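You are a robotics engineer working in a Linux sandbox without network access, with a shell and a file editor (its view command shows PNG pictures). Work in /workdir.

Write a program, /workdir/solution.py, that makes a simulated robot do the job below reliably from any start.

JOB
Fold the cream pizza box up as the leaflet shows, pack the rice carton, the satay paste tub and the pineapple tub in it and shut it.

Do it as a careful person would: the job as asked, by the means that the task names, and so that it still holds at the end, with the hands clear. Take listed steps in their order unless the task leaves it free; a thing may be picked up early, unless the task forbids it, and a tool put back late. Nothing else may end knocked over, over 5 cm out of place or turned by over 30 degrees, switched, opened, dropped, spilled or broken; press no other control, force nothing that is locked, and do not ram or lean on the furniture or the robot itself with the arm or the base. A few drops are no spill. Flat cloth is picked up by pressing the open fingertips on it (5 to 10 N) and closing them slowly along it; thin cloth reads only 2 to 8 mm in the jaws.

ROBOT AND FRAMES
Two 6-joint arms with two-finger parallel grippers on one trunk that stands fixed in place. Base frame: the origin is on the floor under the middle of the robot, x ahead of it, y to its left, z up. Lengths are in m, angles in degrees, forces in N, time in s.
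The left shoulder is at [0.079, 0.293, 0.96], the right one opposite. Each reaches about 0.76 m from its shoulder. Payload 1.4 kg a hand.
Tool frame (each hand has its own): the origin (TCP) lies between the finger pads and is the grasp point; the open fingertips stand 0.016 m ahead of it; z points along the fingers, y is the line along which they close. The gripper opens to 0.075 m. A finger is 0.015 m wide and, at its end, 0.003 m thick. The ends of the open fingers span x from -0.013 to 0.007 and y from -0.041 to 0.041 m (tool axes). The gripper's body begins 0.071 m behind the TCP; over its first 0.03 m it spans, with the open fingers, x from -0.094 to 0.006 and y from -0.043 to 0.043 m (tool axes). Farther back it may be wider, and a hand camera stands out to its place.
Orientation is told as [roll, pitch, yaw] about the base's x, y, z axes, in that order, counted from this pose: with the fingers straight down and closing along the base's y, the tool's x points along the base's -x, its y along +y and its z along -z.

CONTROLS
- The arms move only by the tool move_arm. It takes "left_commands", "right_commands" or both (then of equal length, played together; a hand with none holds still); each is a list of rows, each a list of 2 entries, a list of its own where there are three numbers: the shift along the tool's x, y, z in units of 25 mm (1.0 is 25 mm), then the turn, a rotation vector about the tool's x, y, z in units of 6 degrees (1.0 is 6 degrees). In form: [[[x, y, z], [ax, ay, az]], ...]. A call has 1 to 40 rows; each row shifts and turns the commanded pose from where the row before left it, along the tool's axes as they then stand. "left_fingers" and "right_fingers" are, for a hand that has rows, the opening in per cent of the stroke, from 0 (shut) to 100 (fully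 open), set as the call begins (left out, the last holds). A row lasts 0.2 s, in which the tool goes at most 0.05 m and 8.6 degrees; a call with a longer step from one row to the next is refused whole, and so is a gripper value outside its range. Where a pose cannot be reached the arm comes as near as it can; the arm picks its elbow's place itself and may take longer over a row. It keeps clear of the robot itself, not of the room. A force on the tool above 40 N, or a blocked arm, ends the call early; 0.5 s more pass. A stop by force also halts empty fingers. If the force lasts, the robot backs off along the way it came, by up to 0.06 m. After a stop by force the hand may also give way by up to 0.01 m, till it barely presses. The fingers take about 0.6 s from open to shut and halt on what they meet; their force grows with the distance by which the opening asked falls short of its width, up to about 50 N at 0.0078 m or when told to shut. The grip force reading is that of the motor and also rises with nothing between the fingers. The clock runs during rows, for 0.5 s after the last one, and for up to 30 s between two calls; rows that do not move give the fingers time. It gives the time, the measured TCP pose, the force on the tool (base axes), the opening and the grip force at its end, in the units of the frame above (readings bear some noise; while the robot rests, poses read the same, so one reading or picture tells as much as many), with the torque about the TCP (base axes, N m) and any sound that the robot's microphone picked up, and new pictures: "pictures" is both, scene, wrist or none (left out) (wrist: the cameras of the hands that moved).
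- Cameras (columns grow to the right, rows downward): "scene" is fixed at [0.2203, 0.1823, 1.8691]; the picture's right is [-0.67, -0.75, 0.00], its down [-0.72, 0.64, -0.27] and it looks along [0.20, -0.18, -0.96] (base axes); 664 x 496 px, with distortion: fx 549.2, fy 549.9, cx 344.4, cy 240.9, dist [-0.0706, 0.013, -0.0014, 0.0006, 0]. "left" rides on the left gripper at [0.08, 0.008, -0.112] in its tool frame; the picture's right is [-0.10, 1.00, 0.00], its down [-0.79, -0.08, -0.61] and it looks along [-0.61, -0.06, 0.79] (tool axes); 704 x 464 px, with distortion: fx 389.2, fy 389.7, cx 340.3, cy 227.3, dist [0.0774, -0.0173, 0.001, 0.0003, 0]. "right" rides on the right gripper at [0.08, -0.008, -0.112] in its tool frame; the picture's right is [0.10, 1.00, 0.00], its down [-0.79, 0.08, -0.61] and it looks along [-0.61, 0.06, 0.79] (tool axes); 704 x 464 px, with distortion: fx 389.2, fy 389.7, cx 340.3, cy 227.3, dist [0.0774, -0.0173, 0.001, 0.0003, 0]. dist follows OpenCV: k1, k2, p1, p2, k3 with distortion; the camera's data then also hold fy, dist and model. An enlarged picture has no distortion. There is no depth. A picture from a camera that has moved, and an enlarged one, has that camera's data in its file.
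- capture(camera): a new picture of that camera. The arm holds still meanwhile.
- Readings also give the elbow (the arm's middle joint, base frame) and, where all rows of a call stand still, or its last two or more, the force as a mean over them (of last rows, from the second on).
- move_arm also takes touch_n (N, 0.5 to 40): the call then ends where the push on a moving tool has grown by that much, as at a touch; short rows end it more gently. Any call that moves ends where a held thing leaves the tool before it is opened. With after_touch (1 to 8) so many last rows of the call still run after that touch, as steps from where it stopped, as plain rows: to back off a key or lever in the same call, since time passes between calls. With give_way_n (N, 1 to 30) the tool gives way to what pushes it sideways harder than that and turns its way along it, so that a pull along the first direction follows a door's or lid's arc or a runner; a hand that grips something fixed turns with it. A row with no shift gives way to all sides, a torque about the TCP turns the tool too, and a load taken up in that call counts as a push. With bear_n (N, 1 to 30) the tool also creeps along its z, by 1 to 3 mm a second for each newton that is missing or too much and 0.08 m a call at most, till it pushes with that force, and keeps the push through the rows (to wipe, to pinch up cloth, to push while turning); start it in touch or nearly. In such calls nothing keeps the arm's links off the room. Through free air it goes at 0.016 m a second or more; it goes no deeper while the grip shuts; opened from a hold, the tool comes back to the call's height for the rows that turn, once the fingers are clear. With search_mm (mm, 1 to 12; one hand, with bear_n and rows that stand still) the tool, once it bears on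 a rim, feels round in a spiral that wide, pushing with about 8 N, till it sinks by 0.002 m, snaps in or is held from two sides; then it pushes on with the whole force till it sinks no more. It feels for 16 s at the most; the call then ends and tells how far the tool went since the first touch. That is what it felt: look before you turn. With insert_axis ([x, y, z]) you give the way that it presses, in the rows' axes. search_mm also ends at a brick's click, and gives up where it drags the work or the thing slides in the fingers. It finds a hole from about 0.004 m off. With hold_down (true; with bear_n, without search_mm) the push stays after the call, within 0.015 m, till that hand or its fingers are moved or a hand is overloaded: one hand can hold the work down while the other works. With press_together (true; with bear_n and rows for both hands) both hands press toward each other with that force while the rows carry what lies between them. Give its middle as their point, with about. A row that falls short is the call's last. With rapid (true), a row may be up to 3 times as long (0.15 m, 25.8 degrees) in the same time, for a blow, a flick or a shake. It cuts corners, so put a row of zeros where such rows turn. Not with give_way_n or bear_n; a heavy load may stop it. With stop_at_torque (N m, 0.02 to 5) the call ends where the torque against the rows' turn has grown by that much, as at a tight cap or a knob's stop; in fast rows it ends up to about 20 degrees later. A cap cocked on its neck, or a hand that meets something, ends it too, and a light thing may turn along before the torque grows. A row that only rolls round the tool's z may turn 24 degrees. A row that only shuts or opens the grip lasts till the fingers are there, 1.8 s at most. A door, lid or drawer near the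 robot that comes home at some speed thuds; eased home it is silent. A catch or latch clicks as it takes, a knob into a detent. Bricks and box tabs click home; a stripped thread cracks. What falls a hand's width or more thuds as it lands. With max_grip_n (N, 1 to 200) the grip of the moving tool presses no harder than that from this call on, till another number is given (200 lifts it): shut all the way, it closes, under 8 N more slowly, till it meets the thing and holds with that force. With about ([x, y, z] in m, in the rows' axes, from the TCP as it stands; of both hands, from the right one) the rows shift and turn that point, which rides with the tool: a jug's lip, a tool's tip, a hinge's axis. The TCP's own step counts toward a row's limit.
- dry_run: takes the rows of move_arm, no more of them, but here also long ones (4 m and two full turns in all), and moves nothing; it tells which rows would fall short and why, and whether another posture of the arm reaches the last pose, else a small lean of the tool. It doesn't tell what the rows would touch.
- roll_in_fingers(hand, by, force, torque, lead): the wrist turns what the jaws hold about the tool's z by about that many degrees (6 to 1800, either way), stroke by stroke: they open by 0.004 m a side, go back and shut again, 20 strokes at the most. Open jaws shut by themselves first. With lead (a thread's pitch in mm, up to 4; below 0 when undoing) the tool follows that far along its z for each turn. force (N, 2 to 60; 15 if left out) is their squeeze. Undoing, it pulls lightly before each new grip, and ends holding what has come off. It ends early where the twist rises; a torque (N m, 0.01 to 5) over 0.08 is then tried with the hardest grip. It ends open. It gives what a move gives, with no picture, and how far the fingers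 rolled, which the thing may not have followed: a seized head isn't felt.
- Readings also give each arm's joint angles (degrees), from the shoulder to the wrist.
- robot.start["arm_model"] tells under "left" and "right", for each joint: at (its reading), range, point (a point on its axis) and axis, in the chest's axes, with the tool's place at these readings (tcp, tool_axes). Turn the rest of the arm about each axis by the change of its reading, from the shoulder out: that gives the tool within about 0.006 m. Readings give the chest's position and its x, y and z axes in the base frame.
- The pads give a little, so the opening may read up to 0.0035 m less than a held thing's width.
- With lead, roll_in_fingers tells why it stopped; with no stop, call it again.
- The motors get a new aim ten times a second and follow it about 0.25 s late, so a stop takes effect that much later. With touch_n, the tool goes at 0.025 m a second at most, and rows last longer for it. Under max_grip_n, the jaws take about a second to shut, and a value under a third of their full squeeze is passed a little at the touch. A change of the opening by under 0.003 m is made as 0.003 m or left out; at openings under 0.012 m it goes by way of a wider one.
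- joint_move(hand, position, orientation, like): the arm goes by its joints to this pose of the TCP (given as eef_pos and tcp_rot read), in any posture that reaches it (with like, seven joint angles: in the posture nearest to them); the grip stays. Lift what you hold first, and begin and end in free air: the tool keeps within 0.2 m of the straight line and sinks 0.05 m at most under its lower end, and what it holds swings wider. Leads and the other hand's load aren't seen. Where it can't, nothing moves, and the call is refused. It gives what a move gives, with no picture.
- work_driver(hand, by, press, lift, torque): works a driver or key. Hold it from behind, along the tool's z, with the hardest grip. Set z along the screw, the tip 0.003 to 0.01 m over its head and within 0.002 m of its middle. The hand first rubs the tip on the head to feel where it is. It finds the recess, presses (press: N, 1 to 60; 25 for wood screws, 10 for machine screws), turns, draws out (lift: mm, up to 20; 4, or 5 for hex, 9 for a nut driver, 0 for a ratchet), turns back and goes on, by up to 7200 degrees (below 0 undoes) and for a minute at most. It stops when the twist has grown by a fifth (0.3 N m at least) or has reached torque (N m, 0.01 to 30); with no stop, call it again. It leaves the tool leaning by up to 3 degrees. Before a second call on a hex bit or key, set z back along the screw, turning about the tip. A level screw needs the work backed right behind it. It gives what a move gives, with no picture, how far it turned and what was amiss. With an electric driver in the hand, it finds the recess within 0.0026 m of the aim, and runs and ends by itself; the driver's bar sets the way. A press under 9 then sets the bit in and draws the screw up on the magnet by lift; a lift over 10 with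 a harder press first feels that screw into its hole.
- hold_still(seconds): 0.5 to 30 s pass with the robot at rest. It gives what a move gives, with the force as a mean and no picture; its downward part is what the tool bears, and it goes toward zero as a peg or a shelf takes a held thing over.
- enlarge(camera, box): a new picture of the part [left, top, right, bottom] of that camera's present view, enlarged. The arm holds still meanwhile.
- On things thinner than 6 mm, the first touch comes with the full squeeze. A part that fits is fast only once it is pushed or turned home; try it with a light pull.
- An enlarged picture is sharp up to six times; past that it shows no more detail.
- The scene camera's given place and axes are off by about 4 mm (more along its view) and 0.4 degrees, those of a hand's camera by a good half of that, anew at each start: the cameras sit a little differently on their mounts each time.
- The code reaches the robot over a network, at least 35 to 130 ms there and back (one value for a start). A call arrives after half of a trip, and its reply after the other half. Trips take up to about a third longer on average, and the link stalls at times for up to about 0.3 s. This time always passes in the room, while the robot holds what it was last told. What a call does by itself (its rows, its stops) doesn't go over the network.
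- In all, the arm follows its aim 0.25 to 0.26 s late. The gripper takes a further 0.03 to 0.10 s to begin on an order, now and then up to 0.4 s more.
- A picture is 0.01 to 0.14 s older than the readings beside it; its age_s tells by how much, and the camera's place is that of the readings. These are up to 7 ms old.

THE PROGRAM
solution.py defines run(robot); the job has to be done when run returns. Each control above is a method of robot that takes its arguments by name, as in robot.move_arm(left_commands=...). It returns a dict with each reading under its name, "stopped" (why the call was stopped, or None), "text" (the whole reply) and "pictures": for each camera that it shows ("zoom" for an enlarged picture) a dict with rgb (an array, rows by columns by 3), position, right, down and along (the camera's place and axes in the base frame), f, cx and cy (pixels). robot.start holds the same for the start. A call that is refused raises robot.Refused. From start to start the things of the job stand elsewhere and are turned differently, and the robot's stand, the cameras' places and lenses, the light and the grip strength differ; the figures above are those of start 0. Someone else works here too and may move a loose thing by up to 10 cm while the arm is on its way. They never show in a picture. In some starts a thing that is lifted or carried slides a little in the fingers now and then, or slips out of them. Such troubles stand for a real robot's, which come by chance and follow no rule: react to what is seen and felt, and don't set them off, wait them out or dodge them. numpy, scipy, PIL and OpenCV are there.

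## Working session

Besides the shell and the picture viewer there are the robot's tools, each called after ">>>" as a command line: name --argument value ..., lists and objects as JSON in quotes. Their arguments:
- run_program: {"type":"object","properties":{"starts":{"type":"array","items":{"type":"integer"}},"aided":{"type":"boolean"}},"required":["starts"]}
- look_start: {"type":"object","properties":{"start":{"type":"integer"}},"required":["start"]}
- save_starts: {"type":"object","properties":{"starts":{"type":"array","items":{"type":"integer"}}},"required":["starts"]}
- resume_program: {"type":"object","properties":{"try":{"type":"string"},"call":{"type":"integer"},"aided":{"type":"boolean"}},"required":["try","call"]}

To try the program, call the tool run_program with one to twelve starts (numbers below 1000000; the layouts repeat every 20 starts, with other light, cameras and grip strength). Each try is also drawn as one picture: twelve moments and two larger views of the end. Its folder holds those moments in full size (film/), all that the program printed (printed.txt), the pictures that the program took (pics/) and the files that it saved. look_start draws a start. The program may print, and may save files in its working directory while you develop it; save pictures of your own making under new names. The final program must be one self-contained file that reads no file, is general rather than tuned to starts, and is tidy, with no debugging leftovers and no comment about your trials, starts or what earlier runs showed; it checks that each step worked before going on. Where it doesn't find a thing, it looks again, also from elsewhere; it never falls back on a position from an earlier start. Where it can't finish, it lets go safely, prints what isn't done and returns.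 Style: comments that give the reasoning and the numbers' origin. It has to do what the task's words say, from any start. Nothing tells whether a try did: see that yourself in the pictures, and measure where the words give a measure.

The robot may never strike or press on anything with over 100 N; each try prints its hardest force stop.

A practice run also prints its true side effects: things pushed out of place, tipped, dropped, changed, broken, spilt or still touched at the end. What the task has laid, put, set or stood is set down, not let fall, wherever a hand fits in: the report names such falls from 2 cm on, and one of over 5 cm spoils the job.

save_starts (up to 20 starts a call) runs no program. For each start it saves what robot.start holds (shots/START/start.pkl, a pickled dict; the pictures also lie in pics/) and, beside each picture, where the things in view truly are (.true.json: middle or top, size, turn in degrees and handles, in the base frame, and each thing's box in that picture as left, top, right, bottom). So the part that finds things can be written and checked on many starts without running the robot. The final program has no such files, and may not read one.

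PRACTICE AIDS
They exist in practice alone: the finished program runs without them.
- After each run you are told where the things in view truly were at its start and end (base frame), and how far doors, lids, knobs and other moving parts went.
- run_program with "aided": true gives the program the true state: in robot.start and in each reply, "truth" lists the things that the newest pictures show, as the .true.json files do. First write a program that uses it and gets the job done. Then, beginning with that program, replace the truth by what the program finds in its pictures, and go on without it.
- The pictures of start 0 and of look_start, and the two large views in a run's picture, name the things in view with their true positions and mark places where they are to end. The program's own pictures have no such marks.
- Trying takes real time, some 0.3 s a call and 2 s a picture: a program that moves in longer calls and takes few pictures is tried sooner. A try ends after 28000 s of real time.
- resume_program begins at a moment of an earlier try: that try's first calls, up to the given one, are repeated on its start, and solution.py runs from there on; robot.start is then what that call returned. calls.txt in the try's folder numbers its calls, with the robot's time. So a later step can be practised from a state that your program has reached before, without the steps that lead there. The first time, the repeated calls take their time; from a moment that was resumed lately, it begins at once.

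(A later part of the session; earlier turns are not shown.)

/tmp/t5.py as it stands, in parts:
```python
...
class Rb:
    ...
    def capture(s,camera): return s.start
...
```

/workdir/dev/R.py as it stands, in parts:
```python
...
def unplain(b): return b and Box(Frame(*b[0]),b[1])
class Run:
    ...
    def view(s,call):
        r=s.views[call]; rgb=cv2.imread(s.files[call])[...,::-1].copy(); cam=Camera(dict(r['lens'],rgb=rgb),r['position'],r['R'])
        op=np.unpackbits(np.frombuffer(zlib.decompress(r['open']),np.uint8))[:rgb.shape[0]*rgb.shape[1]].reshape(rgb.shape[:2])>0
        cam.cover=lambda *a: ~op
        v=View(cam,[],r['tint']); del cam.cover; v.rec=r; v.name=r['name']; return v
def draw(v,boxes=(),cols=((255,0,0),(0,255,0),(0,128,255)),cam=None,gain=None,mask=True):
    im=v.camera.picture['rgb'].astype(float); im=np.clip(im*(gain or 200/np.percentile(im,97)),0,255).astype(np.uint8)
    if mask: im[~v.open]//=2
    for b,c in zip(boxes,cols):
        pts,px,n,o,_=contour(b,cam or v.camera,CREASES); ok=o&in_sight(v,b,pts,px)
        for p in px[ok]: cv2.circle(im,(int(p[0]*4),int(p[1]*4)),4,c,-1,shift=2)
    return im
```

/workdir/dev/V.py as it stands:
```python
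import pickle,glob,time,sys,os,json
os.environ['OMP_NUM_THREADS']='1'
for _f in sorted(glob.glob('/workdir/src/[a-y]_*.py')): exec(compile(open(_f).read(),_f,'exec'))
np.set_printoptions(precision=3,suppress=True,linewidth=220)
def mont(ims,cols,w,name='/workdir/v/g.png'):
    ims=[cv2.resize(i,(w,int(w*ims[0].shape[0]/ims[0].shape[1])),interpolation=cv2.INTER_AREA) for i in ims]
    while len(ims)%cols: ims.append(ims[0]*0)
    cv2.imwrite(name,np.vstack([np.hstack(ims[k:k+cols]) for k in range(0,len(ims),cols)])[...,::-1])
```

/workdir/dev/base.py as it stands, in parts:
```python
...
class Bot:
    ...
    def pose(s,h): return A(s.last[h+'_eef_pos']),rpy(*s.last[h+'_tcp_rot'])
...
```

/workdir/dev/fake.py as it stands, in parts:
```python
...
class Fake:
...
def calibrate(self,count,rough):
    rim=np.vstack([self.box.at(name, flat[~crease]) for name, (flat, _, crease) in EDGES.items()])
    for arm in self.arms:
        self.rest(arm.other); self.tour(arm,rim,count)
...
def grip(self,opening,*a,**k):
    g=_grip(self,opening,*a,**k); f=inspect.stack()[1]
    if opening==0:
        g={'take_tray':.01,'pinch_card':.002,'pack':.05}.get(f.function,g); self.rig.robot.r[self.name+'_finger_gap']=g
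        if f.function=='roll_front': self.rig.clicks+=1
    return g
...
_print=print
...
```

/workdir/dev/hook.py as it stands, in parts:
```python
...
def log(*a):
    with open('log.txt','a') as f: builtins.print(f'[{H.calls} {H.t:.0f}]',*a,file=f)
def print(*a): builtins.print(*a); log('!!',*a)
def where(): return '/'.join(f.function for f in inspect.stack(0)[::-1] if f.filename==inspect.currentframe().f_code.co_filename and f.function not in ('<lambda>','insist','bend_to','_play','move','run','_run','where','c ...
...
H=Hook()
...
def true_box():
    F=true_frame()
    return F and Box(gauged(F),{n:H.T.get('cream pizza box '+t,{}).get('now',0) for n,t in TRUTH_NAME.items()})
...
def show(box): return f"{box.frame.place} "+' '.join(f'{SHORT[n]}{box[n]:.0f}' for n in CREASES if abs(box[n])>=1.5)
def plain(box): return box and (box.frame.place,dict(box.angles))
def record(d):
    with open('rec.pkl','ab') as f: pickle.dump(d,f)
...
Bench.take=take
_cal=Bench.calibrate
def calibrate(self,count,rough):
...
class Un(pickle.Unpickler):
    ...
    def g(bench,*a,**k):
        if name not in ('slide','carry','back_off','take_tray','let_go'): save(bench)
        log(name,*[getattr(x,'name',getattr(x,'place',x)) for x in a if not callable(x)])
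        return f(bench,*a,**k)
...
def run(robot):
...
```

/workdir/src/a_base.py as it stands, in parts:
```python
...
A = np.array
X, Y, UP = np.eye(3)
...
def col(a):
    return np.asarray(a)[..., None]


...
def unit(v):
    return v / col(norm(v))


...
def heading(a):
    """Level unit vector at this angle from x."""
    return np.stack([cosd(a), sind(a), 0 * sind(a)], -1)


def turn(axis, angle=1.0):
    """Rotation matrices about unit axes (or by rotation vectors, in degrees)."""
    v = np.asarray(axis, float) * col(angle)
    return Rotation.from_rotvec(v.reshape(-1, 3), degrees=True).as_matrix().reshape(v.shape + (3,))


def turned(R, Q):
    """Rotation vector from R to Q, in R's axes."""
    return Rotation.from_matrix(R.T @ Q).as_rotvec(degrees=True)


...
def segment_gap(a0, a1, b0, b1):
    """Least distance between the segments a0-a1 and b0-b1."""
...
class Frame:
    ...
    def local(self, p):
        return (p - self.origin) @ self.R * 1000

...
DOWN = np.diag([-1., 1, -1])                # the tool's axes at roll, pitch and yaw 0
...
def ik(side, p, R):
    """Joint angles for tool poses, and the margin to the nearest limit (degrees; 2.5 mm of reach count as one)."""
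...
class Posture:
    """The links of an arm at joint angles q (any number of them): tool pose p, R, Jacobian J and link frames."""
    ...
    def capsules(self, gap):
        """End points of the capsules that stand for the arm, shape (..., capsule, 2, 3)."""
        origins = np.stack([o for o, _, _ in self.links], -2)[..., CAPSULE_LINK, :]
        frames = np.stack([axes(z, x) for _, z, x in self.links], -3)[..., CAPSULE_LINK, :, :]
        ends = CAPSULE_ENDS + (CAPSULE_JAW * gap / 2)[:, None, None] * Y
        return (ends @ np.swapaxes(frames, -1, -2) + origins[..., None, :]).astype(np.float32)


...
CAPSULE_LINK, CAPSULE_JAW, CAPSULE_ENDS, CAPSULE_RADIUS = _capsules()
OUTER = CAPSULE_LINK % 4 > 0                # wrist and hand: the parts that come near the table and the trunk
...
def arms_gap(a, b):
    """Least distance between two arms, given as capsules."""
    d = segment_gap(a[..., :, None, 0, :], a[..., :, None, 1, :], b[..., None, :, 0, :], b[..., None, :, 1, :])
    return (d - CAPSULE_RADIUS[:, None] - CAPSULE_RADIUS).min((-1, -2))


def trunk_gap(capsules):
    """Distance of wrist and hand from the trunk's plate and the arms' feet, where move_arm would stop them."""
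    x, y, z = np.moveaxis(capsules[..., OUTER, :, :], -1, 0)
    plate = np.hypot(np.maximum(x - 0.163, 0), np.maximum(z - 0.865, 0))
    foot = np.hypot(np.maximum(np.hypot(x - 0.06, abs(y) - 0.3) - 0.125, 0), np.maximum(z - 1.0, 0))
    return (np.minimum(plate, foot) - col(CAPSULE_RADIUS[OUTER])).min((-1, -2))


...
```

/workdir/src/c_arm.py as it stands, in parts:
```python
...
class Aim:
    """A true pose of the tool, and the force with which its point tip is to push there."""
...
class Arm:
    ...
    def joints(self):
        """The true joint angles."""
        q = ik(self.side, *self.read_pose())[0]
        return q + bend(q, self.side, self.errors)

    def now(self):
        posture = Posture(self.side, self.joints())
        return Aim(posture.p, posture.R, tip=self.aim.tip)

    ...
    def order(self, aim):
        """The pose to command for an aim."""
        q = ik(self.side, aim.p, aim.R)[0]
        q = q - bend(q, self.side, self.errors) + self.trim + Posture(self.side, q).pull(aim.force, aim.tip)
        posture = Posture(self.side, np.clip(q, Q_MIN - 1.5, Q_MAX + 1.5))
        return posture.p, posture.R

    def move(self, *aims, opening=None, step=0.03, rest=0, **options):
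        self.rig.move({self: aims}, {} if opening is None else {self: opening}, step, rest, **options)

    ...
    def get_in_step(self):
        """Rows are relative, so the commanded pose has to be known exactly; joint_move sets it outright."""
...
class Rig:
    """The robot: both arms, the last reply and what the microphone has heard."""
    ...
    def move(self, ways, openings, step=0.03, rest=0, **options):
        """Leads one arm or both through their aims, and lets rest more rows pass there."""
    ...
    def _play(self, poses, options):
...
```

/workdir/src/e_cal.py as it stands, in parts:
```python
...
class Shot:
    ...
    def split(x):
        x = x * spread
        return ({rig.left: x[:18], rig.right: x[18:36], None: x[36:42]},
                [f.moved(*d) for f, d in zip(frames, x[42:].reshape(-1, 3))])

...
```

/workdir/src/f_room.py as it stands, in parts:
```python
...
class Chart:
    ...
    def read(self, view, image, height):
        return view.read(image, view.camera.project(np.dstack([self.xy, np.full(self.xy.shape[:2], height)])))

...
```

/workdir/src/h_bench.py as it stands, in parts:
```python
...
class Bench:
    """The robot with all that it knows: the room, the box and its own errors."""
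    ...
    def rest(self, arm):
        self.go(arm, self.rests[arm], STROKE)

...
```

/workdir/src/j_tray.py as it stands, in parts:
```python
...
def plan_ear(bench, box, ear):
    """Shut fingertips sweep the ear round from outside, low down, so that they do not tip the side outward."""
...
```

>>> run_program --starts '[5,14]' --aided true

```text
start 5: the program ran to its end; ended at 27 s after 15 calls; force stops 0; side effects: none; picture: runs/062_start5/film.png
truly, at the start (base frame, m): cream pizza box middle [0.455, 0.017, 0.742], turned 31.0 degrees; rice carton middle [0.569, -0.232, 0.764], turned -66.0 degrees; cream pizza box inside top [0.454, 0.018, 0.743], turned 31.0 degrees; satay paste tub middle [0.411, -0.302, 0.765], turned -66.0 degrees; pineapple tub middle [0.488, -0.268, 0.765], turned -66.0 degrees; cream pizza box left back ear middle [0.31, 0.057, 0.742], turned to -0.0 degrees (shut 90.0, open 0.0); cream pizza box left lid wing middle [0.264, 0.154, 0.741], turned to 0.0 degrees (shut 90.0, open 0.0); cream pizza box left side middle [0.366, -0.036, 0.742], turned to -0.0 degrees (shut 90.0, open 0.0); cream pizza box back wall middle [0.399, 0.111, 0.742], turned to -0.0 degrees (shut 90.0, open 0.0); cream pizza box lid middle [0.346, 0.2, 0.741], turned to 0.0 degrees (shut 90.0, open 0.0); cream pizza box left front ear middle [0.423, -0.132, 0.742], turned to -0.0 degrees (shut 90.0, open 0.0); rice kit board middle [0.488, -0.268, 0.744], turned -66.0 degrees; cream pizza box lid flap middle [0.295, 0.286, 0.741], turned to -0.0 degrees (shut 90.0, open 0.0); cream pizza box right back ear middle [0.489, 0.164, 0.742], turned to -0.0 degrees (shut 90.0, open 0.0); cream pizza box right lid wing middle [0.426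, 0.251, 0.741], turned to 0.0 degrees (shut 90.0, open 0.0); cream pizza box front wall middle [0.511, -0.077, 0.742], turned to -0.0 degrees (shut 90.0, open 0.0)
truly, at the end (base frame, m): cream pizza box middle [0.455, 0.017, 0.742], turned 31.0 degrees; rice carton middle [0.569, -0.232, 0.764], turned -66.0 degrees; cream pizza box inside top [0.454, 0.018, 0.743], turned 31.0 degrees; satay paste tub middle [0.411, -0.302, 0.765], turned -66.0 degrees; pineapple tub middle [0.488, -0.268, 0.765], turned -66.0 degrees; cream pizza box left lid wing middle [0.264, 0.154, 0.741], turned to 0.0 degrees (shut 90.0, open 0.0); cream pizza box left back ear middle [0.31, 0.057, 0.742], turned to -0.0 degrees (shut 90.0, open 0.0); cream pizza box left side middle [0.366, -0.036, 0.742], turned to -0.0 degrees (shut 90.0, open 0.0); cream pizza box lid middle [0.346, 0.2, 0.741], turned to 0.0 degrees (shut 90.0, open 0.0); cream pizza box back wall middle [0.399, 0.111, 0.742], turned to -0.0 degrees (shut 90.0, open 0.0); cream pizza box lid flap middle [0.295, 0.286, 0.741], turned to -0.0 degrees (shut 90.0, open 0.0); rice kit board middle [0.488, -0.268, 0.744], turned -66.0 degrees; cream pizza box right lid wing middle [0.426, 0.251, 0.741], turned to 0.0 degrees (shut 90.0, open 0.0); cream pizza box left front ear middle [0.423, -0.132, 0.742], turned to -0.0 degrees (shut 90.0, open 0.0); cream pizza box right back ear middle [0.489, 0.164, 0.742], turned to -0.0 degrees (shut 90.0, open 0.0); cream pizza box front wall middle [0.511, -0.077, 0.742], turned to -0.0 degrees (shut 90.0, open 0.0)
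truly, parts that move: cream pizza box left back ear turns from 90 (shut) to 0 (open) degrees: -0 at the start, -0 to -0 on the way, -0 at the end; cream pizza box left lid wing turns from 90 (shut) to 0 (open) degrees: 0 at the start, 0 to 0 on the way, 0 at the end; cream pizza box left side turns from 90 (shut) to 0 (open) degrees: -0 at the start, -0 to -0 on the way, -0 at the end; cream pizza box back wall turns from 90 (shut) to 0 (open) degrees: -0 at the start, -0 to -0 on the way, -0 at the end; cream pizza box lid turns from 90 (shut) to 0 (open) degrees: 0 at the start, 0 to 0 on the way, 0 at the end; cream pizza box left front ear turns from 90 (shut) to 0 (open) degrees: -0 at the start, -0 to -0 on the way, -0 at the end; cream pizza box lid flap turns from 90 (shut) to 0 (open) degrees: -0 at the start, -0 to -0 on the way, -0 at the end; cream pizza box right back ear turns from 90 (shut) to 0 (open) degrees: -0 at the start, -0 to -0 on the way, -0 at the end

start 14: the program ran to its end; ended at 766 s after 515 calls; force stops 0; side effects: none; picture: runs/062_start14/film.png
truly, at the start (base frame, m): cream pizza box middle [0.385, 0.036, 0.742], turned -4.0 degrees; rice carton middle [0.541, -0.269, 0.764], turned -99.0 degrees; cream pizza box inside top [0.385, 0.038, 0.743], turned -4.0 degrees; satay paste tub middle [0.37, -0.243, 0.765], turned -99.0 degrees; pineapple tub middle [0.454, -0.256, 0.765], turned -99.0 degrees; cream pizza box left side middle [0.281, 0.043, 0.742], turned to -0.0 degrees (shut 90.0, open 0.0); cream pizza box left back ear middle [0.288, 0.151, 0.742], turned to -0.0 degrees (shut 90.0, open 0.0); rice kit board middle [0.454, -0.256, 0.744], turned -99.0 degrees; cream pizza box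 back wall middle [0.392, 0.145, 0.742], turned to -0.0 degrees (shut 90.0, open 0.0); cream pizza box inner wall middle [0.374, -0.124, 0.742], turned to 0.0 degrees (shut 90.0, open 0.0); cream pizza box wall top middle [0.376, -0.099, 0.742], turned to 0.0 degrees (shut 90.0, open 0.0); cream pizza box left front ear middle [0.274, -0.069, 0.742], turned to -0.0 degrees (shut 90.0, open 0.0); cream pizza box front wall middle [0.377, -0.073, 0.742], turned to -0.0 degrees (shut 90.0, open 0.0); cream pizza box right side middle [0.489, 0.029, 0.742], turned to -0.0 degrees (shut 90.0, open 0.0); cream pizza box left lid wing middle [0.305, 0.258, 0.741], turned to 0.0 degrees (shut 90.0, open 0.0); cream pizza box right back ear middle [0.496, 0.137, 0.742], turned to -0.0 degrees (shut 90.0, open 0.0)
truly, at the end (base frame, m): cream pizza box middle [0.377, 0.052, 0.741], turned -1.0 degrees; rice carton middle [0.541, -0.269, 0.764], turned -99.0 degrees; cream pizza box inside top [0.377, 0.053, 0.743], turned -1.0 degrees; satay paste tub middle [0.37, -0.243, 0.765], turned -99.0 degrees; pineapple tub middle [0.454, -0.256, 0.765], turned -99.0 degrees; cream pizza box left front ear middle [0.321, -0.032, 0.765], turned to 86.3 degrees (shut 90.0, open 0.0); cream pizza box left back ear middle [0.283, 0.158, 0.763], turned to -33.3 degrees (shut 90.0, open 0.0); cream pizza box left side middle [0.294, 0.053, 0.764], turned to 87.7 degrees (shut 90.0, open 0.0); cream pizza box front wall middle [0.374, -0.058, 0.742], turned to 0.0 degrees (shut 90.0, open 0.0); cream pizza box wall top middle [0.374, -0.084, 0.742], turned to 0.2 degrees (shut 90.0, open 0.0); cream pizza box inner wall middle [0.373, -0.109, 0.742], turned to 0.0 degrees (shut 90.0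, open 0.0); cream pizza box right front ear middle [0.436, -0.044, 0.77], turned to 66.7 degrees (shut 90.0, open 0.0); cream pizza box left lid wing middle [0.287, 0.27, 0.744], turned to 1.1 degrees (shut 90.0, open 0.0); cream pizza box back wall middle [0.379, 0.161, 0.742], turned to 1.8 degrees (shut 90.0, open 0.0); cream pizza box lid middle [0.381, 0.265, 0.743], turned to -1.4 degrees (shut 90.0, open 0.0); cream pizza box right back ear middle [0.441, 0.132, 0.769], turned to 93.2 degrees (shut 90.0, open 0.0)
truly, parts that move: cream pizza box left side turns from 90 (shut) to 0 (open) degrees: -0 at the start, -0.1 to 158.2 on the way, 87.7 at the end; cream pizza box left back ear turns from 90 (shut) to 0 (open) degrees: -0 at the start, -69.4 to 0.7 on the way, -33.3 at the end; cream pizza box back wall turns from 90 (shut) to 0 (open) degrees: -0 at the start, -0 to 18.1 on the way, 1.8 at the end; cream pizza box inner wall turns from 90 (shut) to 0 (open) degrees: 0 at the start, 0 to 0.1 on the way, 0 at the end; cream pizza box wall top turns from 90 (shut) to 0 (open) degrees: 0 at the start, 0 to 0.3 on the way, 0.2 at the end; cream pizza box left front ear turns from 90 (shut) to 0 (open) degrees: -0 at the start, -69.4 to 147.2 on the way, 86.3 at the end; cream pizza box front wall turns from 90 (shut) to 0 (open) degrees: -0 at the start, -0 to 1.8 on the way, 0 at the end; cream pizza box right side turns from 90 (shut) to 0 (open) degrees: -0 at the start, -0 to 139.1 on the way, 75.8 at the end
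folding the side+: stopped in row 1 (right hand): the arm was blocked (hand on something outside); the commanded pose is now the measured one
folding the front ear+: an arm fell short of its way
folding the back ear-: an arm fell short of its way
folding the back ear-: an arm fell short of its way
folding the back ear-: an arm fell short of its way
folding the back ear-: an arm fell short of its way
```

```bash
cd /workdir; cut -c1-220 runs/062_start5/log.txt;  cut -c1-220 runs/062_start14/log.txt
```

```text
[0 0] STAGE get_bearings
[15 27]    ~ get_bearings/calibrate/calibrate/tour/visit/go None ["left hand out of reach, approached as far as the arm can: row 31 (row 31: the arm would meet the robot's body; short by 0.01 m and 6.0 degrees)"]
[15 27]                     ~~~~~~~~~~~~~~~^^^^^^^^^
  File "solution.py", line 2431, in calibrate
    views=_cal(self,count,rough); F,G=true_frame(),self.box.frame
  File "solution.py", line 1312, in calibrate
    views += self.tour(arm, rim, count)
             ~~~~~~~~~^^^^^^^^^^^^^^^^^
  File "solution.py", line 1289, in tour
    views.append(self.visit(arm, q[chosen.pop()]))
                 ~~~~~~~~~~^^^^^^^^^^^^^^^^^^^^^^
  File "solution.py", line 1263, in visit
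    self.go(arm, Aim(posture.p, posture.R), STROKE)
    ~~~~~~~^^^^^^^^^^^^^^^^^^^^^^^^^^^^^^^^^^^^^^^^
  File "solution.py", line 1204, in go
    arm.move(*paced(arm.side, corners)[:-1], aim, opening=None if len(load) else opening, step=0.049)
    ~~~~~~~~^^^^^^^^^^^^^^^^^^^^^^^^^^^^^^^^^^^^^^^^^^^^^^^^^^^^^^^^^^^^^^^^^^^^^^^^^^^^^^^^^^^^^^^^^
  File "solution.py", line 527, in move
    self.rig.move({self: aims}, {} if opening is None else {self: opening}, step, rest, **options)
    ~~~~~~~~~~~~~^^^^^^^^^^^^^^^^^^^^^^^^^^^^^^^^^^^^^^^^^^^^^^^^^^^^^^^^^^^^^^^^^^^^^^^^^^^^^^^^^
  File "solution.py", line 598, in move
    self._play({arm: (p + p[-1:] * count)[first + 1:min(first + 40, count) + 1] for arm, p in poses.items()},
    ~~~~~~~~~~^^^^^^^^^^^^^^^^^^^^^^^^^^^^^^^^^^^^^^^^^^^^^^^^^^^^^^^^^^^^^^^^^^^^^^^^^^^^^^^^^^^^^^^^^^^^^^^
               options)
               ^^^^^^^^
  File "solution.py", line 615, in _play
    raise Setback('an arm fell short of its way')
<run_path>.Setback: an arm fell short of its way

[15 27] END real 23 cpu 3 mem 169 true [ 0.455  0.017 31.     0.   ] 
[0 0] STAGE get_bearings
[35 60] calibrated 14 blank [ 0.385  0.035 -3.524 -0.   ] true [ 0.385  0.036 -4.     0.   ]
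[37 73]   spot rice carton True [ 0.537 -0.277 83.     0.   ] true [  0.543  -0.268 -98.524   0.   ] [0.749, 0.779] 0
[37 73]   spot satay paste tub True [ 0.37  -0.249  0.     0.   ] true [  0.372  -0.244 -98.524   0.   ] [0.749, 0.782] 0
[37 73]   spot pineapple tub True [ 0.452 -0.262  0.     0.   ] true [  0.456  -0.256 -98.524   0.   ] [0.749, 0.782] 0
[37 73] room edge [ 0.204 -0.009  0.     0.   ] leaflet [ 0.628  0.    -3.     0.   ] board [ 0.452 -0.259 81.     0.   ] [array([  0.543,  -0.268, -98.524,   0.   ]), array([  0.372,  -0.244, -98.524,   0.   ]), array([
[37 73] STAGE lay_out
[37 73] slide [ 0.38   0.042 -4.     0.   ]
[53 96]   true [ 0.381  0.041 -3.524  0.   ] 
[75 141] calibrated 24 blank [ 0.381  0.042 -3.603  0.   ] true [ 0.381  0.042 -4.     0.   ]
[75 141] STAGE fold_tray
[75 141] tip_blank 1
[97 196]   true [ 0.381  0.042 -3.603  0.   ] s+8 w+2
[97 196] tip_blank 1
[119 239]   true [ 0.381  0.042 -3.603  0.   ] B2 s+17
[119 239] tip_blank -1
[141 279]   true [ 0.381  0.042 -3.603  0.   ] B2 s-15 s+25
[141 279] raise_side 1
[190 331]    ~ fold_tray/raise_side/lead stopped in row 1 (right hand): the arm was blocked (hand on something outside); the commanded pose is now the measured one []
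[190 331] !! folding the side+: stopped in row 1 (right hand): the arm was blocked (hand on something outside); the commanded pose is now the measured one
[190 331] back_off
[200 347]   true [ 0.368  0.04  -9.103  0.   ] B2 s-15 s+81
[200 347] raise_side -1
[209 362]    ~ fold_tray/raise_side/go None ["right hand out of reach, approached as far as the arm can: row 20 (row 20: the arm would meet the robot's body; short by 0.004 m and 4.0 degrees)"]
[266 422]   true [ 0.366  0.04  -8.504  0.   ] B2 L-2 s-91 fe--29 be--34 s+78
[266 422] fold_ear front ear+
[302 472]   true [  0.333   0.081 -27.603   0.   ] B2 L-2 s-91 fe--29 be--34 s+79
[302 472] fold_ear front ear+
[303 476]    ~ fold_tray/fold_ear/held_down/go None ['left hand out of reach, approached as far as the arm can: row 2 (row 2: joint 4 at its end (1 is at the shoulder); short by 0.008 m and 3.0 degrees)']
[303 476] !! folding the front ear+: an arm fell short of its way
[303 476] back_off
[304 477]    ~ fold_tray/back_off None ['left hand out of reach, approached as far as the arm can: row 1 (row 1: joint 4 at its end (1 is at the shoulder); short by 0.008 m and 3.0 degrees)']
[314 488]   true [  0.333   0.081 -27.695   0.   ] B2 L-2 s-91 fe--29 be--34 s+79
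[314 488] fold_ear front ear+
[347 534]   true [  0.332   0.082 -27.695   0.   ] B2 L-2 s-91 fe--29 be--34 s+79 fe+84
[347 534] fold_ear front ear-
[347 534] slide [0.38  0.055 3.    0.   ]
[369 575]   true [ 0.377  0.052 -0.603  0.   ] s-90 fe--29 be--33 s+76 fe+66
[406 622]   true [ 0.377  0.052 -0.796  0.   ] s-88 fe-86 be--33 s+76 fe+67
[406 622] fold_ear back ear+
[439 664]   true [ 0.377  0.052 -0.603  0.   ] B2 s-88 fe-86 be--33 s+76 fe+67 be+93
[439 664] fold_ear back ear-
[448 679]    ~ fold_tray/fold_ear/go None ["left hand out of reach, approached as far as the arm can: row 9 (row 9: the arm would meet the robot's body; short by 0.014 m and 5.0 degrees)"]
[448 679] !! folding the back ear-: an arm fell short of its way
[448 679] back_off
[458 692]   true [ 0.377  0.052 -0.603  0.   ] B2 s-88 fe-86 be--33 s+76 fe+67 be+93
[458 692] fold_ear back ear-
[467 706]    ~ fold_tray/fold_ear/go None ["left hand out of reach, approached as far as the arm can: row 6 (row 6: the arm would meet the robot's body; short by 0.013 m and 2.0 degrees)"]
[467 706] !! folding the back ear-: an arm fell short of its way
[467 706] back_off
[477 718]   true [ 0.377  0.052 -0.603  0.   ] B2 s-88 fe-86 be--33 s+76 fe+67 be+93
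[477 718] fold_ear back ear-
[486 731]    ~ fold_tray/fold_ear/go None ["left hand out of reach, approached as far as the arm can: row 5 (row 5: the arm would meet the robot's body; short by 0.011 m and 4.0 degrees)"]
[486 731] !! folding the back ear-: an arm fell short of its way
[486 731] back_off
[496 742]   true [ 0.377  0.052 -0.796  0.   ] B2 s-88 fe-86 be--33 s+76 fe+67 be+93
[496 742] fold_ear back ear-
[505 755]    ~ fold_tray/fold_ear/go None ["left hand out of reach, approached as far as the arm can: row 6 (row 6: the arm would meet the robot's body; short by 0.013 m and 2.0 degrees)"]
[505 755] !! folding the back ear-: an arm fell short of its way
[505 755] back_off
[515 766]   true [ 0.377  0.052 -0.603  0.   ] B2 s-88 fe-86 be--33 s+76 fe+67 be+93
[515 766] Traceback (most recent call last):
  File "solution.py", line 2482, in run
    save(bench); log('STAGE',STAGES[H.stage].__name__); STAGES[H.stage](bench)
                                                        ~~~~~~~~~~~~~~~^^^^^^^
  File "solution.py", line 2336, in fold_tray
    bend_to(bench, ear, 76, 66, fold_ear, ear)
    ~~~~~~~^^^^^^^^^^^^^^^^^^^^^^^^^^^^^^^^^^^
  File "solution.py", line 2316, in bend_to
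    insist(bench, f'folding the {crease}', lambda: step(bench, *args), lambda: bench.box[crease] > least,
    ~~~~~~^^^^^^^^^^^^^^^^^^^^^^^^^^^^^^^^^^^^^^^^^^^^^^^^^^^^^^^^^^^^^^^^^^^^^^^^^^^^^^^^^^^^^^^^^^^^^^^
           lambda: bench.box[crease] > fair)
           ^^^^^^^^^^^^^^^^^^^^^^^^^^^^^^^^^
  File "solution.py", line 2312, in insist
    raise GiveUp(what)
<run_path>.GiveUp: folding the back ear-

[515 766] END real 795 cpu 79 mem 963 true [ 0.377  0.052 -0.603  0.   ] B2 s-88 fe-86 be--33 s+76 fe+67 be+93
```

```bash
cd /workdir; python3 -c "
exec(open('/workdir/dev/R.py').read())
r=Run('062_start14'); c=[k for k in r.views if 260<k<303]
for k in c: print(k,r.views[k]['name'],r.views[k]['tag'],r.views[k]['truth'][0])
mont([draw(r.view(k),[unplain(r.views[k]['box']),unplain(r.views[k]['truth'])]) for k in c[2:6]],2,600)
"
```

```text
263 right fold_tray/raise_side/look/views_of/glance/visit/take [ 0.366  0.04  -8.504  0.   ]
265 left fold_tray/raise_side/look/views_of/glance/visit/take [ 0.366  0.04  -8.504  0.   ]
266 zoom fold_tray/raise_side/look/views_of/take [ 0.366  0.04  -8.504  0.   ]
268 left fold_tray/fold_ear/held_down/confirm/take [ 0.366  0.04  -8.504  0.   ]
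269 zoom fold_tray/fold_ear/held_down/confirm/take [ 0.366  0.04  -8.504  0.   ]
299 right fold_tray/fold_ear/look/views_of/glance/visit/take [  0.333   0.081 -27.695   0.   ]
301 left fold_tray/fold_ear/look/views_of/glance/visit/take [  0.333   0.081 -27.603   0.   ]
302 zoom fold_tray/fold_ear/look/views_of/take [  0.333   0.081 -27.603   0.   ]
```

View /workdir/v/g.png

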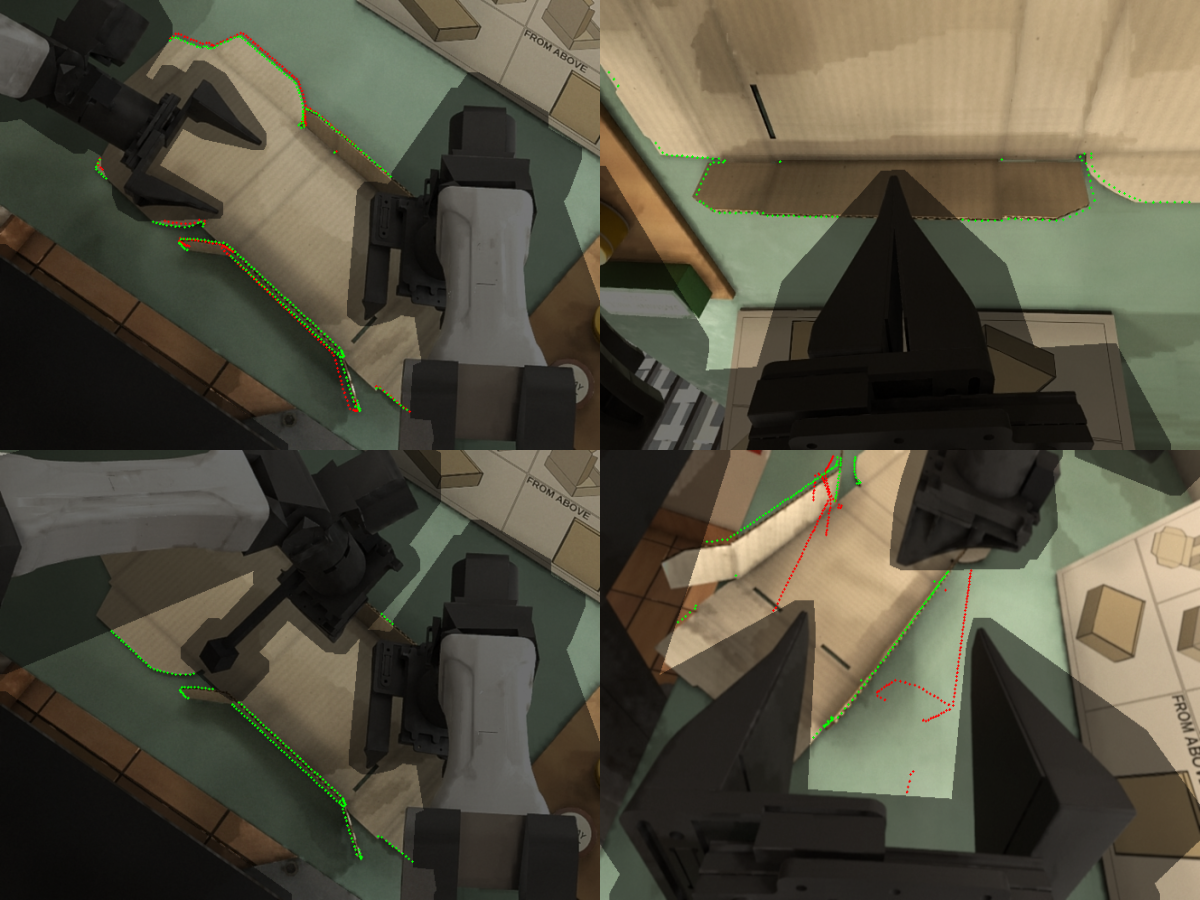

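```bash
cd /workdir; python3 - <<'EOF'
p='/workdir/dev/hook.py'; s=open(p).read()
s=s.replace("_cal=Bench.calibrate","""_play=Rig._play
def play(self,poses,options):
    first={a.name:a.command for a in self.arms}; tag=where()
    try: return _play(self,poses,options)
    finally:
        call=H.calls; film=None
        if FILM and not tag.endswith('/go') and 'settle' not in tag and (FILM==1 or any(w in tag for w in FILM.split(','))):
            self.robot.capture(camera='scene'); film=plain(true_box()); B=true_box()
            log('     .',tag.split('/')[-1],*[f'{a.name[0]} aim {B.frame.local(a.aim.point).round()} now {B.frame.local(a.now().point).round()} F {(a.read("ft_force")@B.frame.R).round()}' for a in poses],show(B))
        record(dict(kind='move',call=call,tag=tag,first=first,poses={a.name:w for a,w in poses.items()},options=options,text=self.reply['text'] if 'short' in self.reply['text'] or self.reply['stopped'] else '',film=film,
            arms={a.name:dict(aim=a.aim.point,force=a.aim.force,now=a.now().point,q=a.joints(),ft=a.read('ft_force'),gap=a.read('finger_gap'),trim=a.trim) for a in self.arms}))
Rig._play=play
_cal=Bench.calibrate""")
open(p,'w').write(s)
p='/workdir/dev/mk'; s=open(p).read()
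s=s.replace("""STATE={state!r}\\n\"""","""STATE={state!r}\\nFILM={1 if o.get('film')=='1' else o.get('film',0)!r}\\n\"""")
open(p,'w').write(s)
p='/workdir/dev/R.py'; s=open(p).read()
s+='''
import io
class Un(pickle.Unpickler):
    def persistent_load(s,i): return globals()[i[1]] if i[0]=='c' else s.robot if i[0]=='robot' else np.broadcast_to(np.uint8(0),i[1])
def state(run,call,robot=None):
    r=[x for x in run.recs if x['kind']=='state' and x['call']==call][-1]; u=Un(io.BytesIO(zlib.decompress(r['data']))); u.robot=robot; return u.load()[0]
'''
open(p,'w').write(s)
EOF
cat > /tmp/t6.py <<'EOF'
exec(open('/workdir/dev/R.py').read())
r=Run('062_start14'); b=state(r,439)
way,hold,_=plan_ear(b,b.box,'back ear-')
for w in (way,hold):
    a=w.hover; q=ik(w.arm.side,a.p,a.R)[0]; C=Posture(w.arm.side,q).capsules(0); print(w.arm.name,q,a.p,a.R[:,0],trunk_gap(C),w.arm.errors[:12]); 
    print(C[OUTER][np.argsort(C[OUTER][:,:,0].min(1))[:3]].reshape(-1,6))
print(arms_gap(*[Posture(w.arm.side,ik(w.arm.side,*w.arm.order(a))[0]).capsules(0) for w,a in ((way,way.hover),(hold,hold.aims[0]))]))
EOF
python3 /tmp/t6.py; ls runs/024*; grep -n "robot's body\|other arm" runs/0[0-5]*/log.txt | cut -c1-220 | head -5
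```

```text
left [ 34.797   2.097 152.583  11.272  70.341  76.641] [0.195 0.089 0.816] [-0.772 -0.579  0.261] 0.001927573561668396 [-0.21  -0.14  -0.13   0.61   0.261  2.115 -0.     0.028 -0.018  0.41  -0.247  0.001]
[[0.129 0.084 0.939 0.121 0.083 0.954]
 [0.212 0.156 0.933 0.135 0.091 0.944]
 [0.167 0.12  0.849 0.254 0.183 0.831]]
right [42.351 56.297 65.238 58.465 90.    12.953] [0.377 0.002 0.789] [-0.871 -0.491  0.   ] 0.12563992488384246 [ 0.163 -0.07  -0.688 -0.094  0.751 -1.385  0.     0.097  0.238  0.209  0.033  0.001]
[[ 0.302 -0.04   0.899  0.292 -0.046  0.913]
 [ 0.395  0.012  0.923  0.308 -0.037  0.907]
 [ 0.351  0.021  0.832  0.448  0.07   0.842]]
0.09385597395896911
calls.txt
data.pkl
dry.pkl
film
film.png
log.txt
pics
printed.txt
solution.py
runs/020_start14/log.txt:3:   >> right hand out of reach, approached as far as the arm can: row 14 (row 14: the arm would meet the other arm; short by 0.02 m and 7.0 degrees)
runs/020_start14/log.txt:4:   >> right hand out of reach, approached as far as the arm can: row 1 (row 1: the arm would meet the other arm; short by 0.025 m and 0.0 degrees)
runs/020_start14/log.txt:5:   >> right hand out of reach, approached as far as the arm can: row 2 (row 2: the arm would meet the other arm; short by 0.01 m and 1.0 degrees)
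runs/020_start14/log.txt:6:   >> right hand out of reach, approached as far as the arm can: row 1 (row 1: the arm would meet the other arm; short by 0.029 m and 4.0 degrees)
runs/020_start14/log.txt:7:   >> right hand out of reach, approached as far as the arm can: row 2 (row 2: the arm would meet the other arm; short by 0.003 m and 0.0 degrees)
```

```bash
cd /workdir; tail -32 runs/024*/solution.py | cut -c1-240; python3 -c "
import pickle,glob
d=pickle.load(open(glob.glob('runs/024*/dry.pkl')[0],'rb')); print(len(d)); print(str(d[0])[:900])"
```

```text
        s.want[h]=way[-1][:2]
        r=s.play({h:cmds+[cmds[-1]]*hold},{} if f is None else {h:f},**kw)
        if 'other arm' in r['text'] or r['stopped'] and 'touch_n' not in kw: raise SystemError('short')
        return r
    def settle(s,h,n=2,tol=0.0007,**kw):
        for k in range(n):
            p,R=s.want[h]; t,T=s.true(h)
            if np.linalg.norm(p-t)<tol and ang(R,T)<0.5: break
            s.trim[h]=np.clip(s.trim[h]+0.8*(ik(h,p,R)[0]-ik(h,t,T)[0]),-1.5,1.5); s.move(h,(p,R),**kw)
    def tips(s,h,F,tag=''):
        p,R=s.true(h); g=s.last[h+'_finger_gap']
        print(tag,h[0],'t',s.last['t'],'tip-',F.inv(p+R@A([0,-g/2,.016])),'tip+',F.inv(p+R@A([0,g/2,.016])),'z',(F.R.T@R[:,2]).round(2),'F',(F.R.T@A(s.last[h+'_ft_force'])).round(1),'gap',g,'grip',s.last[h+'_grip_force'])
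def things(r): return r['truth']['things'] if isinstance(r['truth'],dict) else r['truth']
def run(robot):
    b=Bot(robot); rng=np.random.default_rng(0); out=[]
    b.play({'left':b.line(b.cmd['left'],(A([.33,.25,.9]),rpy(0,0,0)),n=10),'right':b.line(b.cmd['right'],(A([.33,-.25,.9]),rpy(0,0,0)),n=10)},{'left':100,'right':100})
    for g in ((100,100),(0,0),(0,100)):
      b.play({h:[b.cmd[h]]*4 for h in b.cmd},{'left':g[0],'right':g[1]})
      n=0
      while n<260:
        c=A([rng.uniform(.25,.45),rng.uniform(-.08,.08),rng.uniform(.76,.84)]); P={}; ok=True
        for h,sg in (('left',1),('right',-1)):
            R=rv([rng.normal(),rng.normal(),0],rng.uniform(0,40))@rv([1,0,0],-sg*rng.uniform(0,35))@rpy(0,0,-sg*rng.uniform(-50,140))
            p=c+A([rng.uniform(-.08,.08),0,rng.uniform(-.02,.04)])
            P[h]=[(p+A([0,sg*y,0]),R) for y in ([.22]+list(np.arange(.14,-.031,-.005)))]
            for w in P[h][::5]:
                q,m,reach,_=ik(h,*w); ok&=m>3 and reach>.01
        if not ok: continue
        r=robot.dry_run(**{h+'_commands':b.rows(h,P[h]) for h in P}); n+=1
        out.append((g,P,r['text']))
        if n<4: print(r['text'])
    pickle.dump(out,open('dry.pkl','wb'))
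780
((100, 100), {'left': [(array([0.33968065, 0.1879539 , 0.83364757]), array([[-0.51785921,  0.75039693, -0.41076304],
       [ 0.837174  ,  0.34577867, -0.42376504],
       [-0.17595889, -0.56333077, -0.80727747]])), (array([0.33968065, 0.1079539 , 0.83364757]), array([[-0.51785921,  0.75039693, -0.41076304],
       [ 0.837174  ,  0.34577867, -0.42376504],
       [-0.17595889, -0.56333077, -0.80727747]])), (array([0.33968065, 0.1029539 , 0.83364757]), array([[-0.51785921,  0.75039693, -0.41076304],
       [ 0.837174  ,  0.34577867, -0.42376504],
       [-0.17595889, -0.56333077, -0.80727747]])), (array([0.33968065, 0.0979539 , 0.83364757]), array([[-0.51785921,  0.75039693, -0.41076304],
       [ 0.837174  ,  0.34577867, -0.42376504],
       [-0.17595889, -0.56333077, -0.80727747]])), (array([0.33968065, 0.0929539 , 0.83364757]), array([[-0.51785921,  0.75039693, -0.41076304],
       [ 0.
```

```bash
cd /workdir; python3 -c "
import pickle,glob,re,collections
d=pickle.load(open(glob.glob('runs/024*/dry.pkl')[0],'rb'))
print(d[0][2][:700]); b=[x for x in d if 'body' in x[2]]; print(len(b)); print(b[0][2][:900])"
cat > dev/x_trunk.py <<'EOF'
def run(robot):
    rig=Rig(robot); rng=np.random.default_rng(1); out=[]
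    for arm in rig.arms: arm.get_in_step()
    for arm in rig.arms:
        for a in sorted(rig.arms,key=lambda a:-a.side*a.command[0][1]):
            a.move(Aim(A([.28,(.15 if a is arm else .5)*a.side,.95]),DOWN),opening=.075)
        for gap in (.075,0):
            arm.grip(gap); n=0
            while n<260:
                R=turn(heading(rng.random()*360),rng.random()*60)@turn(UP,rng.random()*360)@DOWN
                end=A([.10,rng.uniform(-.25,.42)*arm.side,rng.uniform(.745,.9)]); d=unit(X+UP*rng.choice([0,0,.6])); P=end+d*col(np.arange(.30,0,-.004))
                q,m=ik(arm.side,P,R+np.zeros((len(P),3,3))); g=trunk_gap(Posture(arm.side,q).capsules(gap)); k=np.argmax(g<.04)
                if g[0]<.05 or k+18>len(P) or m[:k+18].min()<2 or g[k:k+18].min()>-.01: continue
                way=[(P[0],R),(P[k],R)]+[(p,R) for p in P[k+1:k+18]]; q0=ik(arm.side,*arm.command)[0]; M=Posture(arm.side,np.linspace(q0,q[0],8)[1:-1]); way=list(zip(M.p,M.R))+way
                rows=[[((b-a)@Q/.025).tolist(),(turned(Q,S)/6).tolist()] for (a,Q),(b,S) in zip([arm.command]+way,way)]
                try: r=robot.dry_run(**{arm.name+'_commands':rows})
                except robot.Refused as e: continue
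                n+=1; out.append((arm.side,gap,way,r['text']))
    pickle.dump(out,open('dry.pkl','wb'))
EOF
dev/mk extra=dev/x_trunk.py
```

```text
left hand would fall short: row 35 (row 35: the arm would meet the other arm; short by 0.004 m and 0.0 degrees; another posture of the arm reaches the last pose)
78
left hand would fall short: row 1, 2, 3, 4, 5, 6, 7, 8, 9, 10, 11, 12, 13, 14, 15, 16, 17, 18, 19, 20, 21, 22, 23, 24, 25, 26, 27, 28, 29, 30, 31, 32, 33, 34, 35, 36 (row 1: the arm would meet the robot's body; short by 0.023 m and 15.0 degrees; no clear posture reaches the last pose from here; it does with the tool turned by [-26.0, 14.0, 3.0] degrees about the base axes)
2520 lines
```

>>> run_program --starts '[13]' --aided true

```text
start 13: the program ran to its end; ended at 143 s after 1050 calls; force stops 0; side effects: none; picture: runs/063_start13/film.png
truly, at the start (base frame, m): cream pizza box middle [0.555, 0.2, 0.742], turned 17.0 degrees; rice carton middle [0.518, -0.31, 0.764], turned -151.0 degrees; cream pizza box inside top [0.555, 0.202, 0.743], turned 17.0 degrees; satay paste tub middle [0.435, -0.159, 0.765], turned -151.0 degrees; pineapple tub middle [0.476, -0.233, 0.765], turned -151.0 degrees; cream pizza box left side middle [0.456, 0.169, 0.742], turned to -0.0 degrees (shut 90.0, open 0.0); cream pizza box left front ear middle [0.489, 0.062, 0.742], turned to 0.0 degrees (shut 90.0, open 0.0); cream pizza box left back ear middle [0.424, 0.273, 0.742], turned to -0.0 degrees (shut 90.0, open 0.0); rice kit board middle [0.476, -0.233, 0.744], turned -151.0 degrees; cream pizza box front wall middle [0.588, 0.096, 0.742], turned to -0.0 degrees (shut 90.0, open 0.0); cream pizza box wall top middle [0.596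, 0.071, 0.742], turned to 0.0 degrees (shut 90.0, open 0.0); cream pizza box inner wall middle [0.603, 0.046, 0.742], turned to 0.0 degrees (shut 90.0, open 0.0); cream pizza box back wall middle [0.523, 0.304, 0.742], turned to -0.0 degrees (shut 90.0, open 0.0); cream pizza box left lid wing middle [0.401, 0.378, 0.741], turned to 0.0 degrees (shut 90.0, open 0.0); cream pizza box lid middle [0.492, 0.403, 0.741], turned to 0.0 degrees (shut 90.0, open 0.0); cream pizza box right side middle [0.655, 0.231, 0.742], turned to -0.0 degrees (shut 90.0, open 0.0)
truly, at the end (base frame, m): cream pizza box middle [0.555, 0.2, 0.742], turned 17.0 degrees; rice carton middle [0.518, -0.31, 0.764], turned -151.0 degrees; cream pizza box inside top [0.555, 0.202, 0.743], turned 17.0 degrees; satay paste tub middle [0.435, -0.159, 0.765], turned -151.0 degrees; pineapple tub middle [0.476, -0.233, 0.765], turned -151.0 degrees; cream pizza box left lid wing middle [0.401, 0.378, 0.741], turned to 0.0 degrees (shut 90.0, open 0.0); cream pizza box lid flap middle [0.462, 0.498, 0.741], turned to -0.0 degrees (shut 90.0, open 0.0); rice kit board middle [0.476, -0.233, 0.744], turned -151.0 degrees; cream pizza box lid middle [0.492, 0.403, 0.741], turned to 0.0 degrees (shut 90.0, open 0.0); cream pizza box left back ear middle [0.424, 0.273, 0.742], turned to -0.0 degrees (shut 90.0, open 0.0); cream pizza box left front ear middle [0.489, 0.062, 0.742], turned to 0.0 degrees (shut 90.0, open 0.0); cream pizza box right lid wing middle [0.581, 0.434, 0.741], turned to 0.0 degrees (shut 90.0, open 0.0); cream pizza box back wall middle [0.523, 0.304, 0.742], turned to -0.0 degrees (shut 90.0, open 0.0); cream pizza box left side middle [0.456, 0.169, 0.742], turned to -0.0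 degrees (shut 90.0, open 0.0); cream pizza box right back ear middle [0.622, 0.335, 0.742], turned to -0.0 degrees (shut 90.0, open 0.0); cream pizza box inner wall middle [0.603, 0.046, 0.742], turned to 0.0 degrees (shut 90.0, open 0.0)
truly, parts that move: cream pizza box left side turns from 90 (shut) to 0 (open) degrees: -0 at the start, -0 to -0 on the way, -0 at the end; cream pizza box left front ear turns from 90 (shut) to 0 (open) degrees: 0 at the start, 0 to 0 on the way, 0 at the end; cream pizza box left back ear turns from 90 (shut) to 0 (open) degrees: -0 at the start, -0 to -0 on the way, -0 at the end; cream pizza box front wall turns from 90 (shut) to 0 (open) degrees: -0 at the start, -0 to -0 on the way, -0 at the end; cream pizza box wall top turns from 90 (shut) to 0 (open) degrees: 0 at the start, 0 to 0 on the way, 0 at the end; cream pizza box inner wall turns from 90 (shut) to 0 (open) degrees: 0 at the start, 0 to 0 on the way, 0 at the end; cream pizza box back wall turns from 90 (shut) to 0 (open) degrees: -0 at the start, -0 to -0 on the way, -0 at the end; cream pizza box left lid wing turns from 90 (shut) to 0 (open) degrees: 0 at the start, 0 to 0 on the way, 0 at the end
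```

```bash
cd /workdir; cat > /tmp/t7.py <<'EOF'
exec(open('/workdir/dev/R.py').read())
d=pickle.load(open('runs/063_start13/dry.pkl','rb')); rows=[]
for side,gap,way,text in d:
    m=re.search(r'fall short: row ([\d, ]+) \(row (\d+): ([^;]*);',text)
    if not m: k=len(way)-1; hit=0
    else:
        k=int(m.group(2))-1; hit=1
        if 'body' not in m.group(3) or k<7: continue
    q=ik(side,*way[k])[0]; C=Posture(side,q).capsules(gap); rows.append((side,gap,hit,k,C,trunk_gap(C)))
g=A([r[5] for r in rows]); hit=A([r[2] for r in rows])>0; print(len(d),len(rows),hit.sum(),np.percentile(g[hit],[0,5,25,50,75,95,99,100]))
import collections
S=collections.defaultdict(list)
for side,gap,h,k,C,tg in rows:
    if not h: continue
    x,y,z=np.moveaxis(C,-1,0); plate=np.hypot(np.maximum(x-.163,0),np.maximum(z-.865,0))-col(CAPSULE_RADIUS); foot=np.hypot(np.maximum(np.hypot(x-.06,abs(y)-.3)-.125,0),np.maximum(z-1,0))-col(CAPSULE_RADIUS)
    both=np.stack([plate,foot]); both[:,~OUTER]=9; w,c,e=np.unravel_index(both.argmin(),both.shape); S[(int(w),int(c))].append((tg,*C[c,e],side))
for k,v in sorted(S.items()):
    v=A(v); print(k,len(v),np.percentile(v[:,0],[5,50,90,100]),'worst',v[v[:,0].argmax()])
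pickle.dump(rows,open('/tmp/trunk.pkl','wb'))
EOF
python3 /tmp/t7.py
```

```text
1040 1040 417 [-0.029 -0.016 -0.012 -0.012 -0.007 -0.002  0.002  0.003]
(0, 3) 1 [-0.004 -0.004 -0.004 -0.004] worst [-0.004  0.184  0.093  0.877 -1.   ]
(0, 4) 39 [-0.017 -0.008 -0.004 -0.004] worst [-0.004  0.192  0.009  0.85  -1.   ]
(0, 5) 8 [-0.011 -0.009 -0.006 -0.005] worst [-0.005  0.188 -0.01   0.863  1.   ]
(0, 6) 6 [-0.003 -0.003 -0.003 -0.002] worst [-0.002  0.164 -0.051  0.844  1.   ]
(0, 8) 209 [-0.012 -0.012 -0.004  0.003] worst [0.003 0.178 0.099 0.832 1.   ]
(0, 9) 7 [-0.003 -0.003 -0.     0.003] worst [0.003 0.169 0.078 0.858 1.   ]
(0, 10) 1 [-0.003 -0.003 -0.003 -0.003] worst [-0.003  0.156 -0.175  0.839 -1.   ]
(0, 12) 2 [-0.002 -0.002 -0.002 -0.002] worst [-0.002  0.158  0.184  0.761  1.   ]
(0, 14) 4 [-0.002 -0.002 -0.002 -0.002] worst [-0.002  0.156  0.229  0.855  1.   ]
(0, 20) 5 [-0.002 -0.002 -0.002 -0.002] worst [-0.002  0.15   0.188  0.806  1.   ]
(1, 3) 4 [-0.018 -0.015 -0.012 -0.01 ] worst [-0.01   0.153 -0.192  0.951 -1.   ]
(1, 4) 36 [-0.028 -0.012 -0.006 -0.003] worst [-0.003  0.184  0.207  0.94  -1.   ]
(1, 6) 1 [-0.003 -0.003 -0.003 -0.003] worst [-0.003  0.181  0.286  0.86   1.   ]
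(1, 8) 91 [-0.012 -0.012 -0.006 -0.   ] worst [-0.     0.18   0.235  0.834  1.   ]
(1, 12) 1 [-0.002 -0.002 -0.002 -0.002] worst [-0.002  0.181  0.278  0.807  1.   ]
(1, 14) 1 [-0.002 -0.002 -0.002 -0.002] worst [-0.002  0.179 -0.336  0.838 -1.   ]
(1, 20) 1 [0.002 0.002 0.002 0.002] worst [0.002 0.167 0.228 0.809 1.   ]
```

```bash
cd /workdir; cat > /tmp/t8.py <<'EOF'
exec(open('/workdir/dev/R.py').read())
r=Run('062_start5')
for c,v in r.views.items(): print(c,v['name'],v['q'],v['box'] and v['box'][0])
box=unplain(list(r.views.values())[-1]['box'])
exec(open('/workdir/dev/fake.py').read().split('\n',2)[2]); LOG=[]
f=Fake(5); b=Bench(f); b.n=5
for arm in sorted(b.arms, key=lambda arm: -arm.side * arm.command[0][1]): b.rest(arm)
b.box=box; mv=f.move_arm; rec=[]
def spy(**k):
    p,R=f.pose['left']; Q=[]
    for a,w in k.get('left_commands',[]): p,R=p+R@A(a)*.025,R@turn(A(w)*6); Q.append(ik(1,p,R)[0])
    rec.append(A(Q)); return mv(**k)
f.move_arm=spy; calibrate(b,6,True)
for Q in rec:
    if len(Q)>=31:
        C=Posture(1,Q).capsules(.075); own=segment_gap(C[:,3:,0],C[:,3:,1],C[:,:1,0],C[:,:1,1])-CAPSULE_RADIUS[3:]-CAPSULE_RADIUS[0]
        _print(np.c_[Q,trunk_gap(C),own.min(1),own.argmin(1)+3][27:34])
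EOF
python3 /tmp/t8.py
```

```text
5 scene None None
8 zoom None [ 0.457  0.026 31.203  0.   ]
10 left [-38.802  26.612 116.988  71.071  22.893  59.211] [ 0.457  0.026 31.203  0.   ]
12 left [ 14.585  15.139 122.365  29.838  52.268  33.751] [ 0.457  0.026 31.203  0.   ]
14 left [ 53.208   5.581 123.905  37.95  101.706  91.436] [ 0.457  0.026 31.203  0.   ]
[[ -97.14   -17.59   117.727   61.875   90.441  -10.231    0.052    0.06     8.   ]
 [-101.433  -16.962  116.83    63.142   90.294   -6.816    0.055    0.057    8.   ]
 [-105.72   -16.335  115.935   64.407   90.147   -3.405    0.059    0.056    8.   ]
 [-110.     -15.71   115.04    65.669   90.       0.       0.062    0.055    8.   ]]
```

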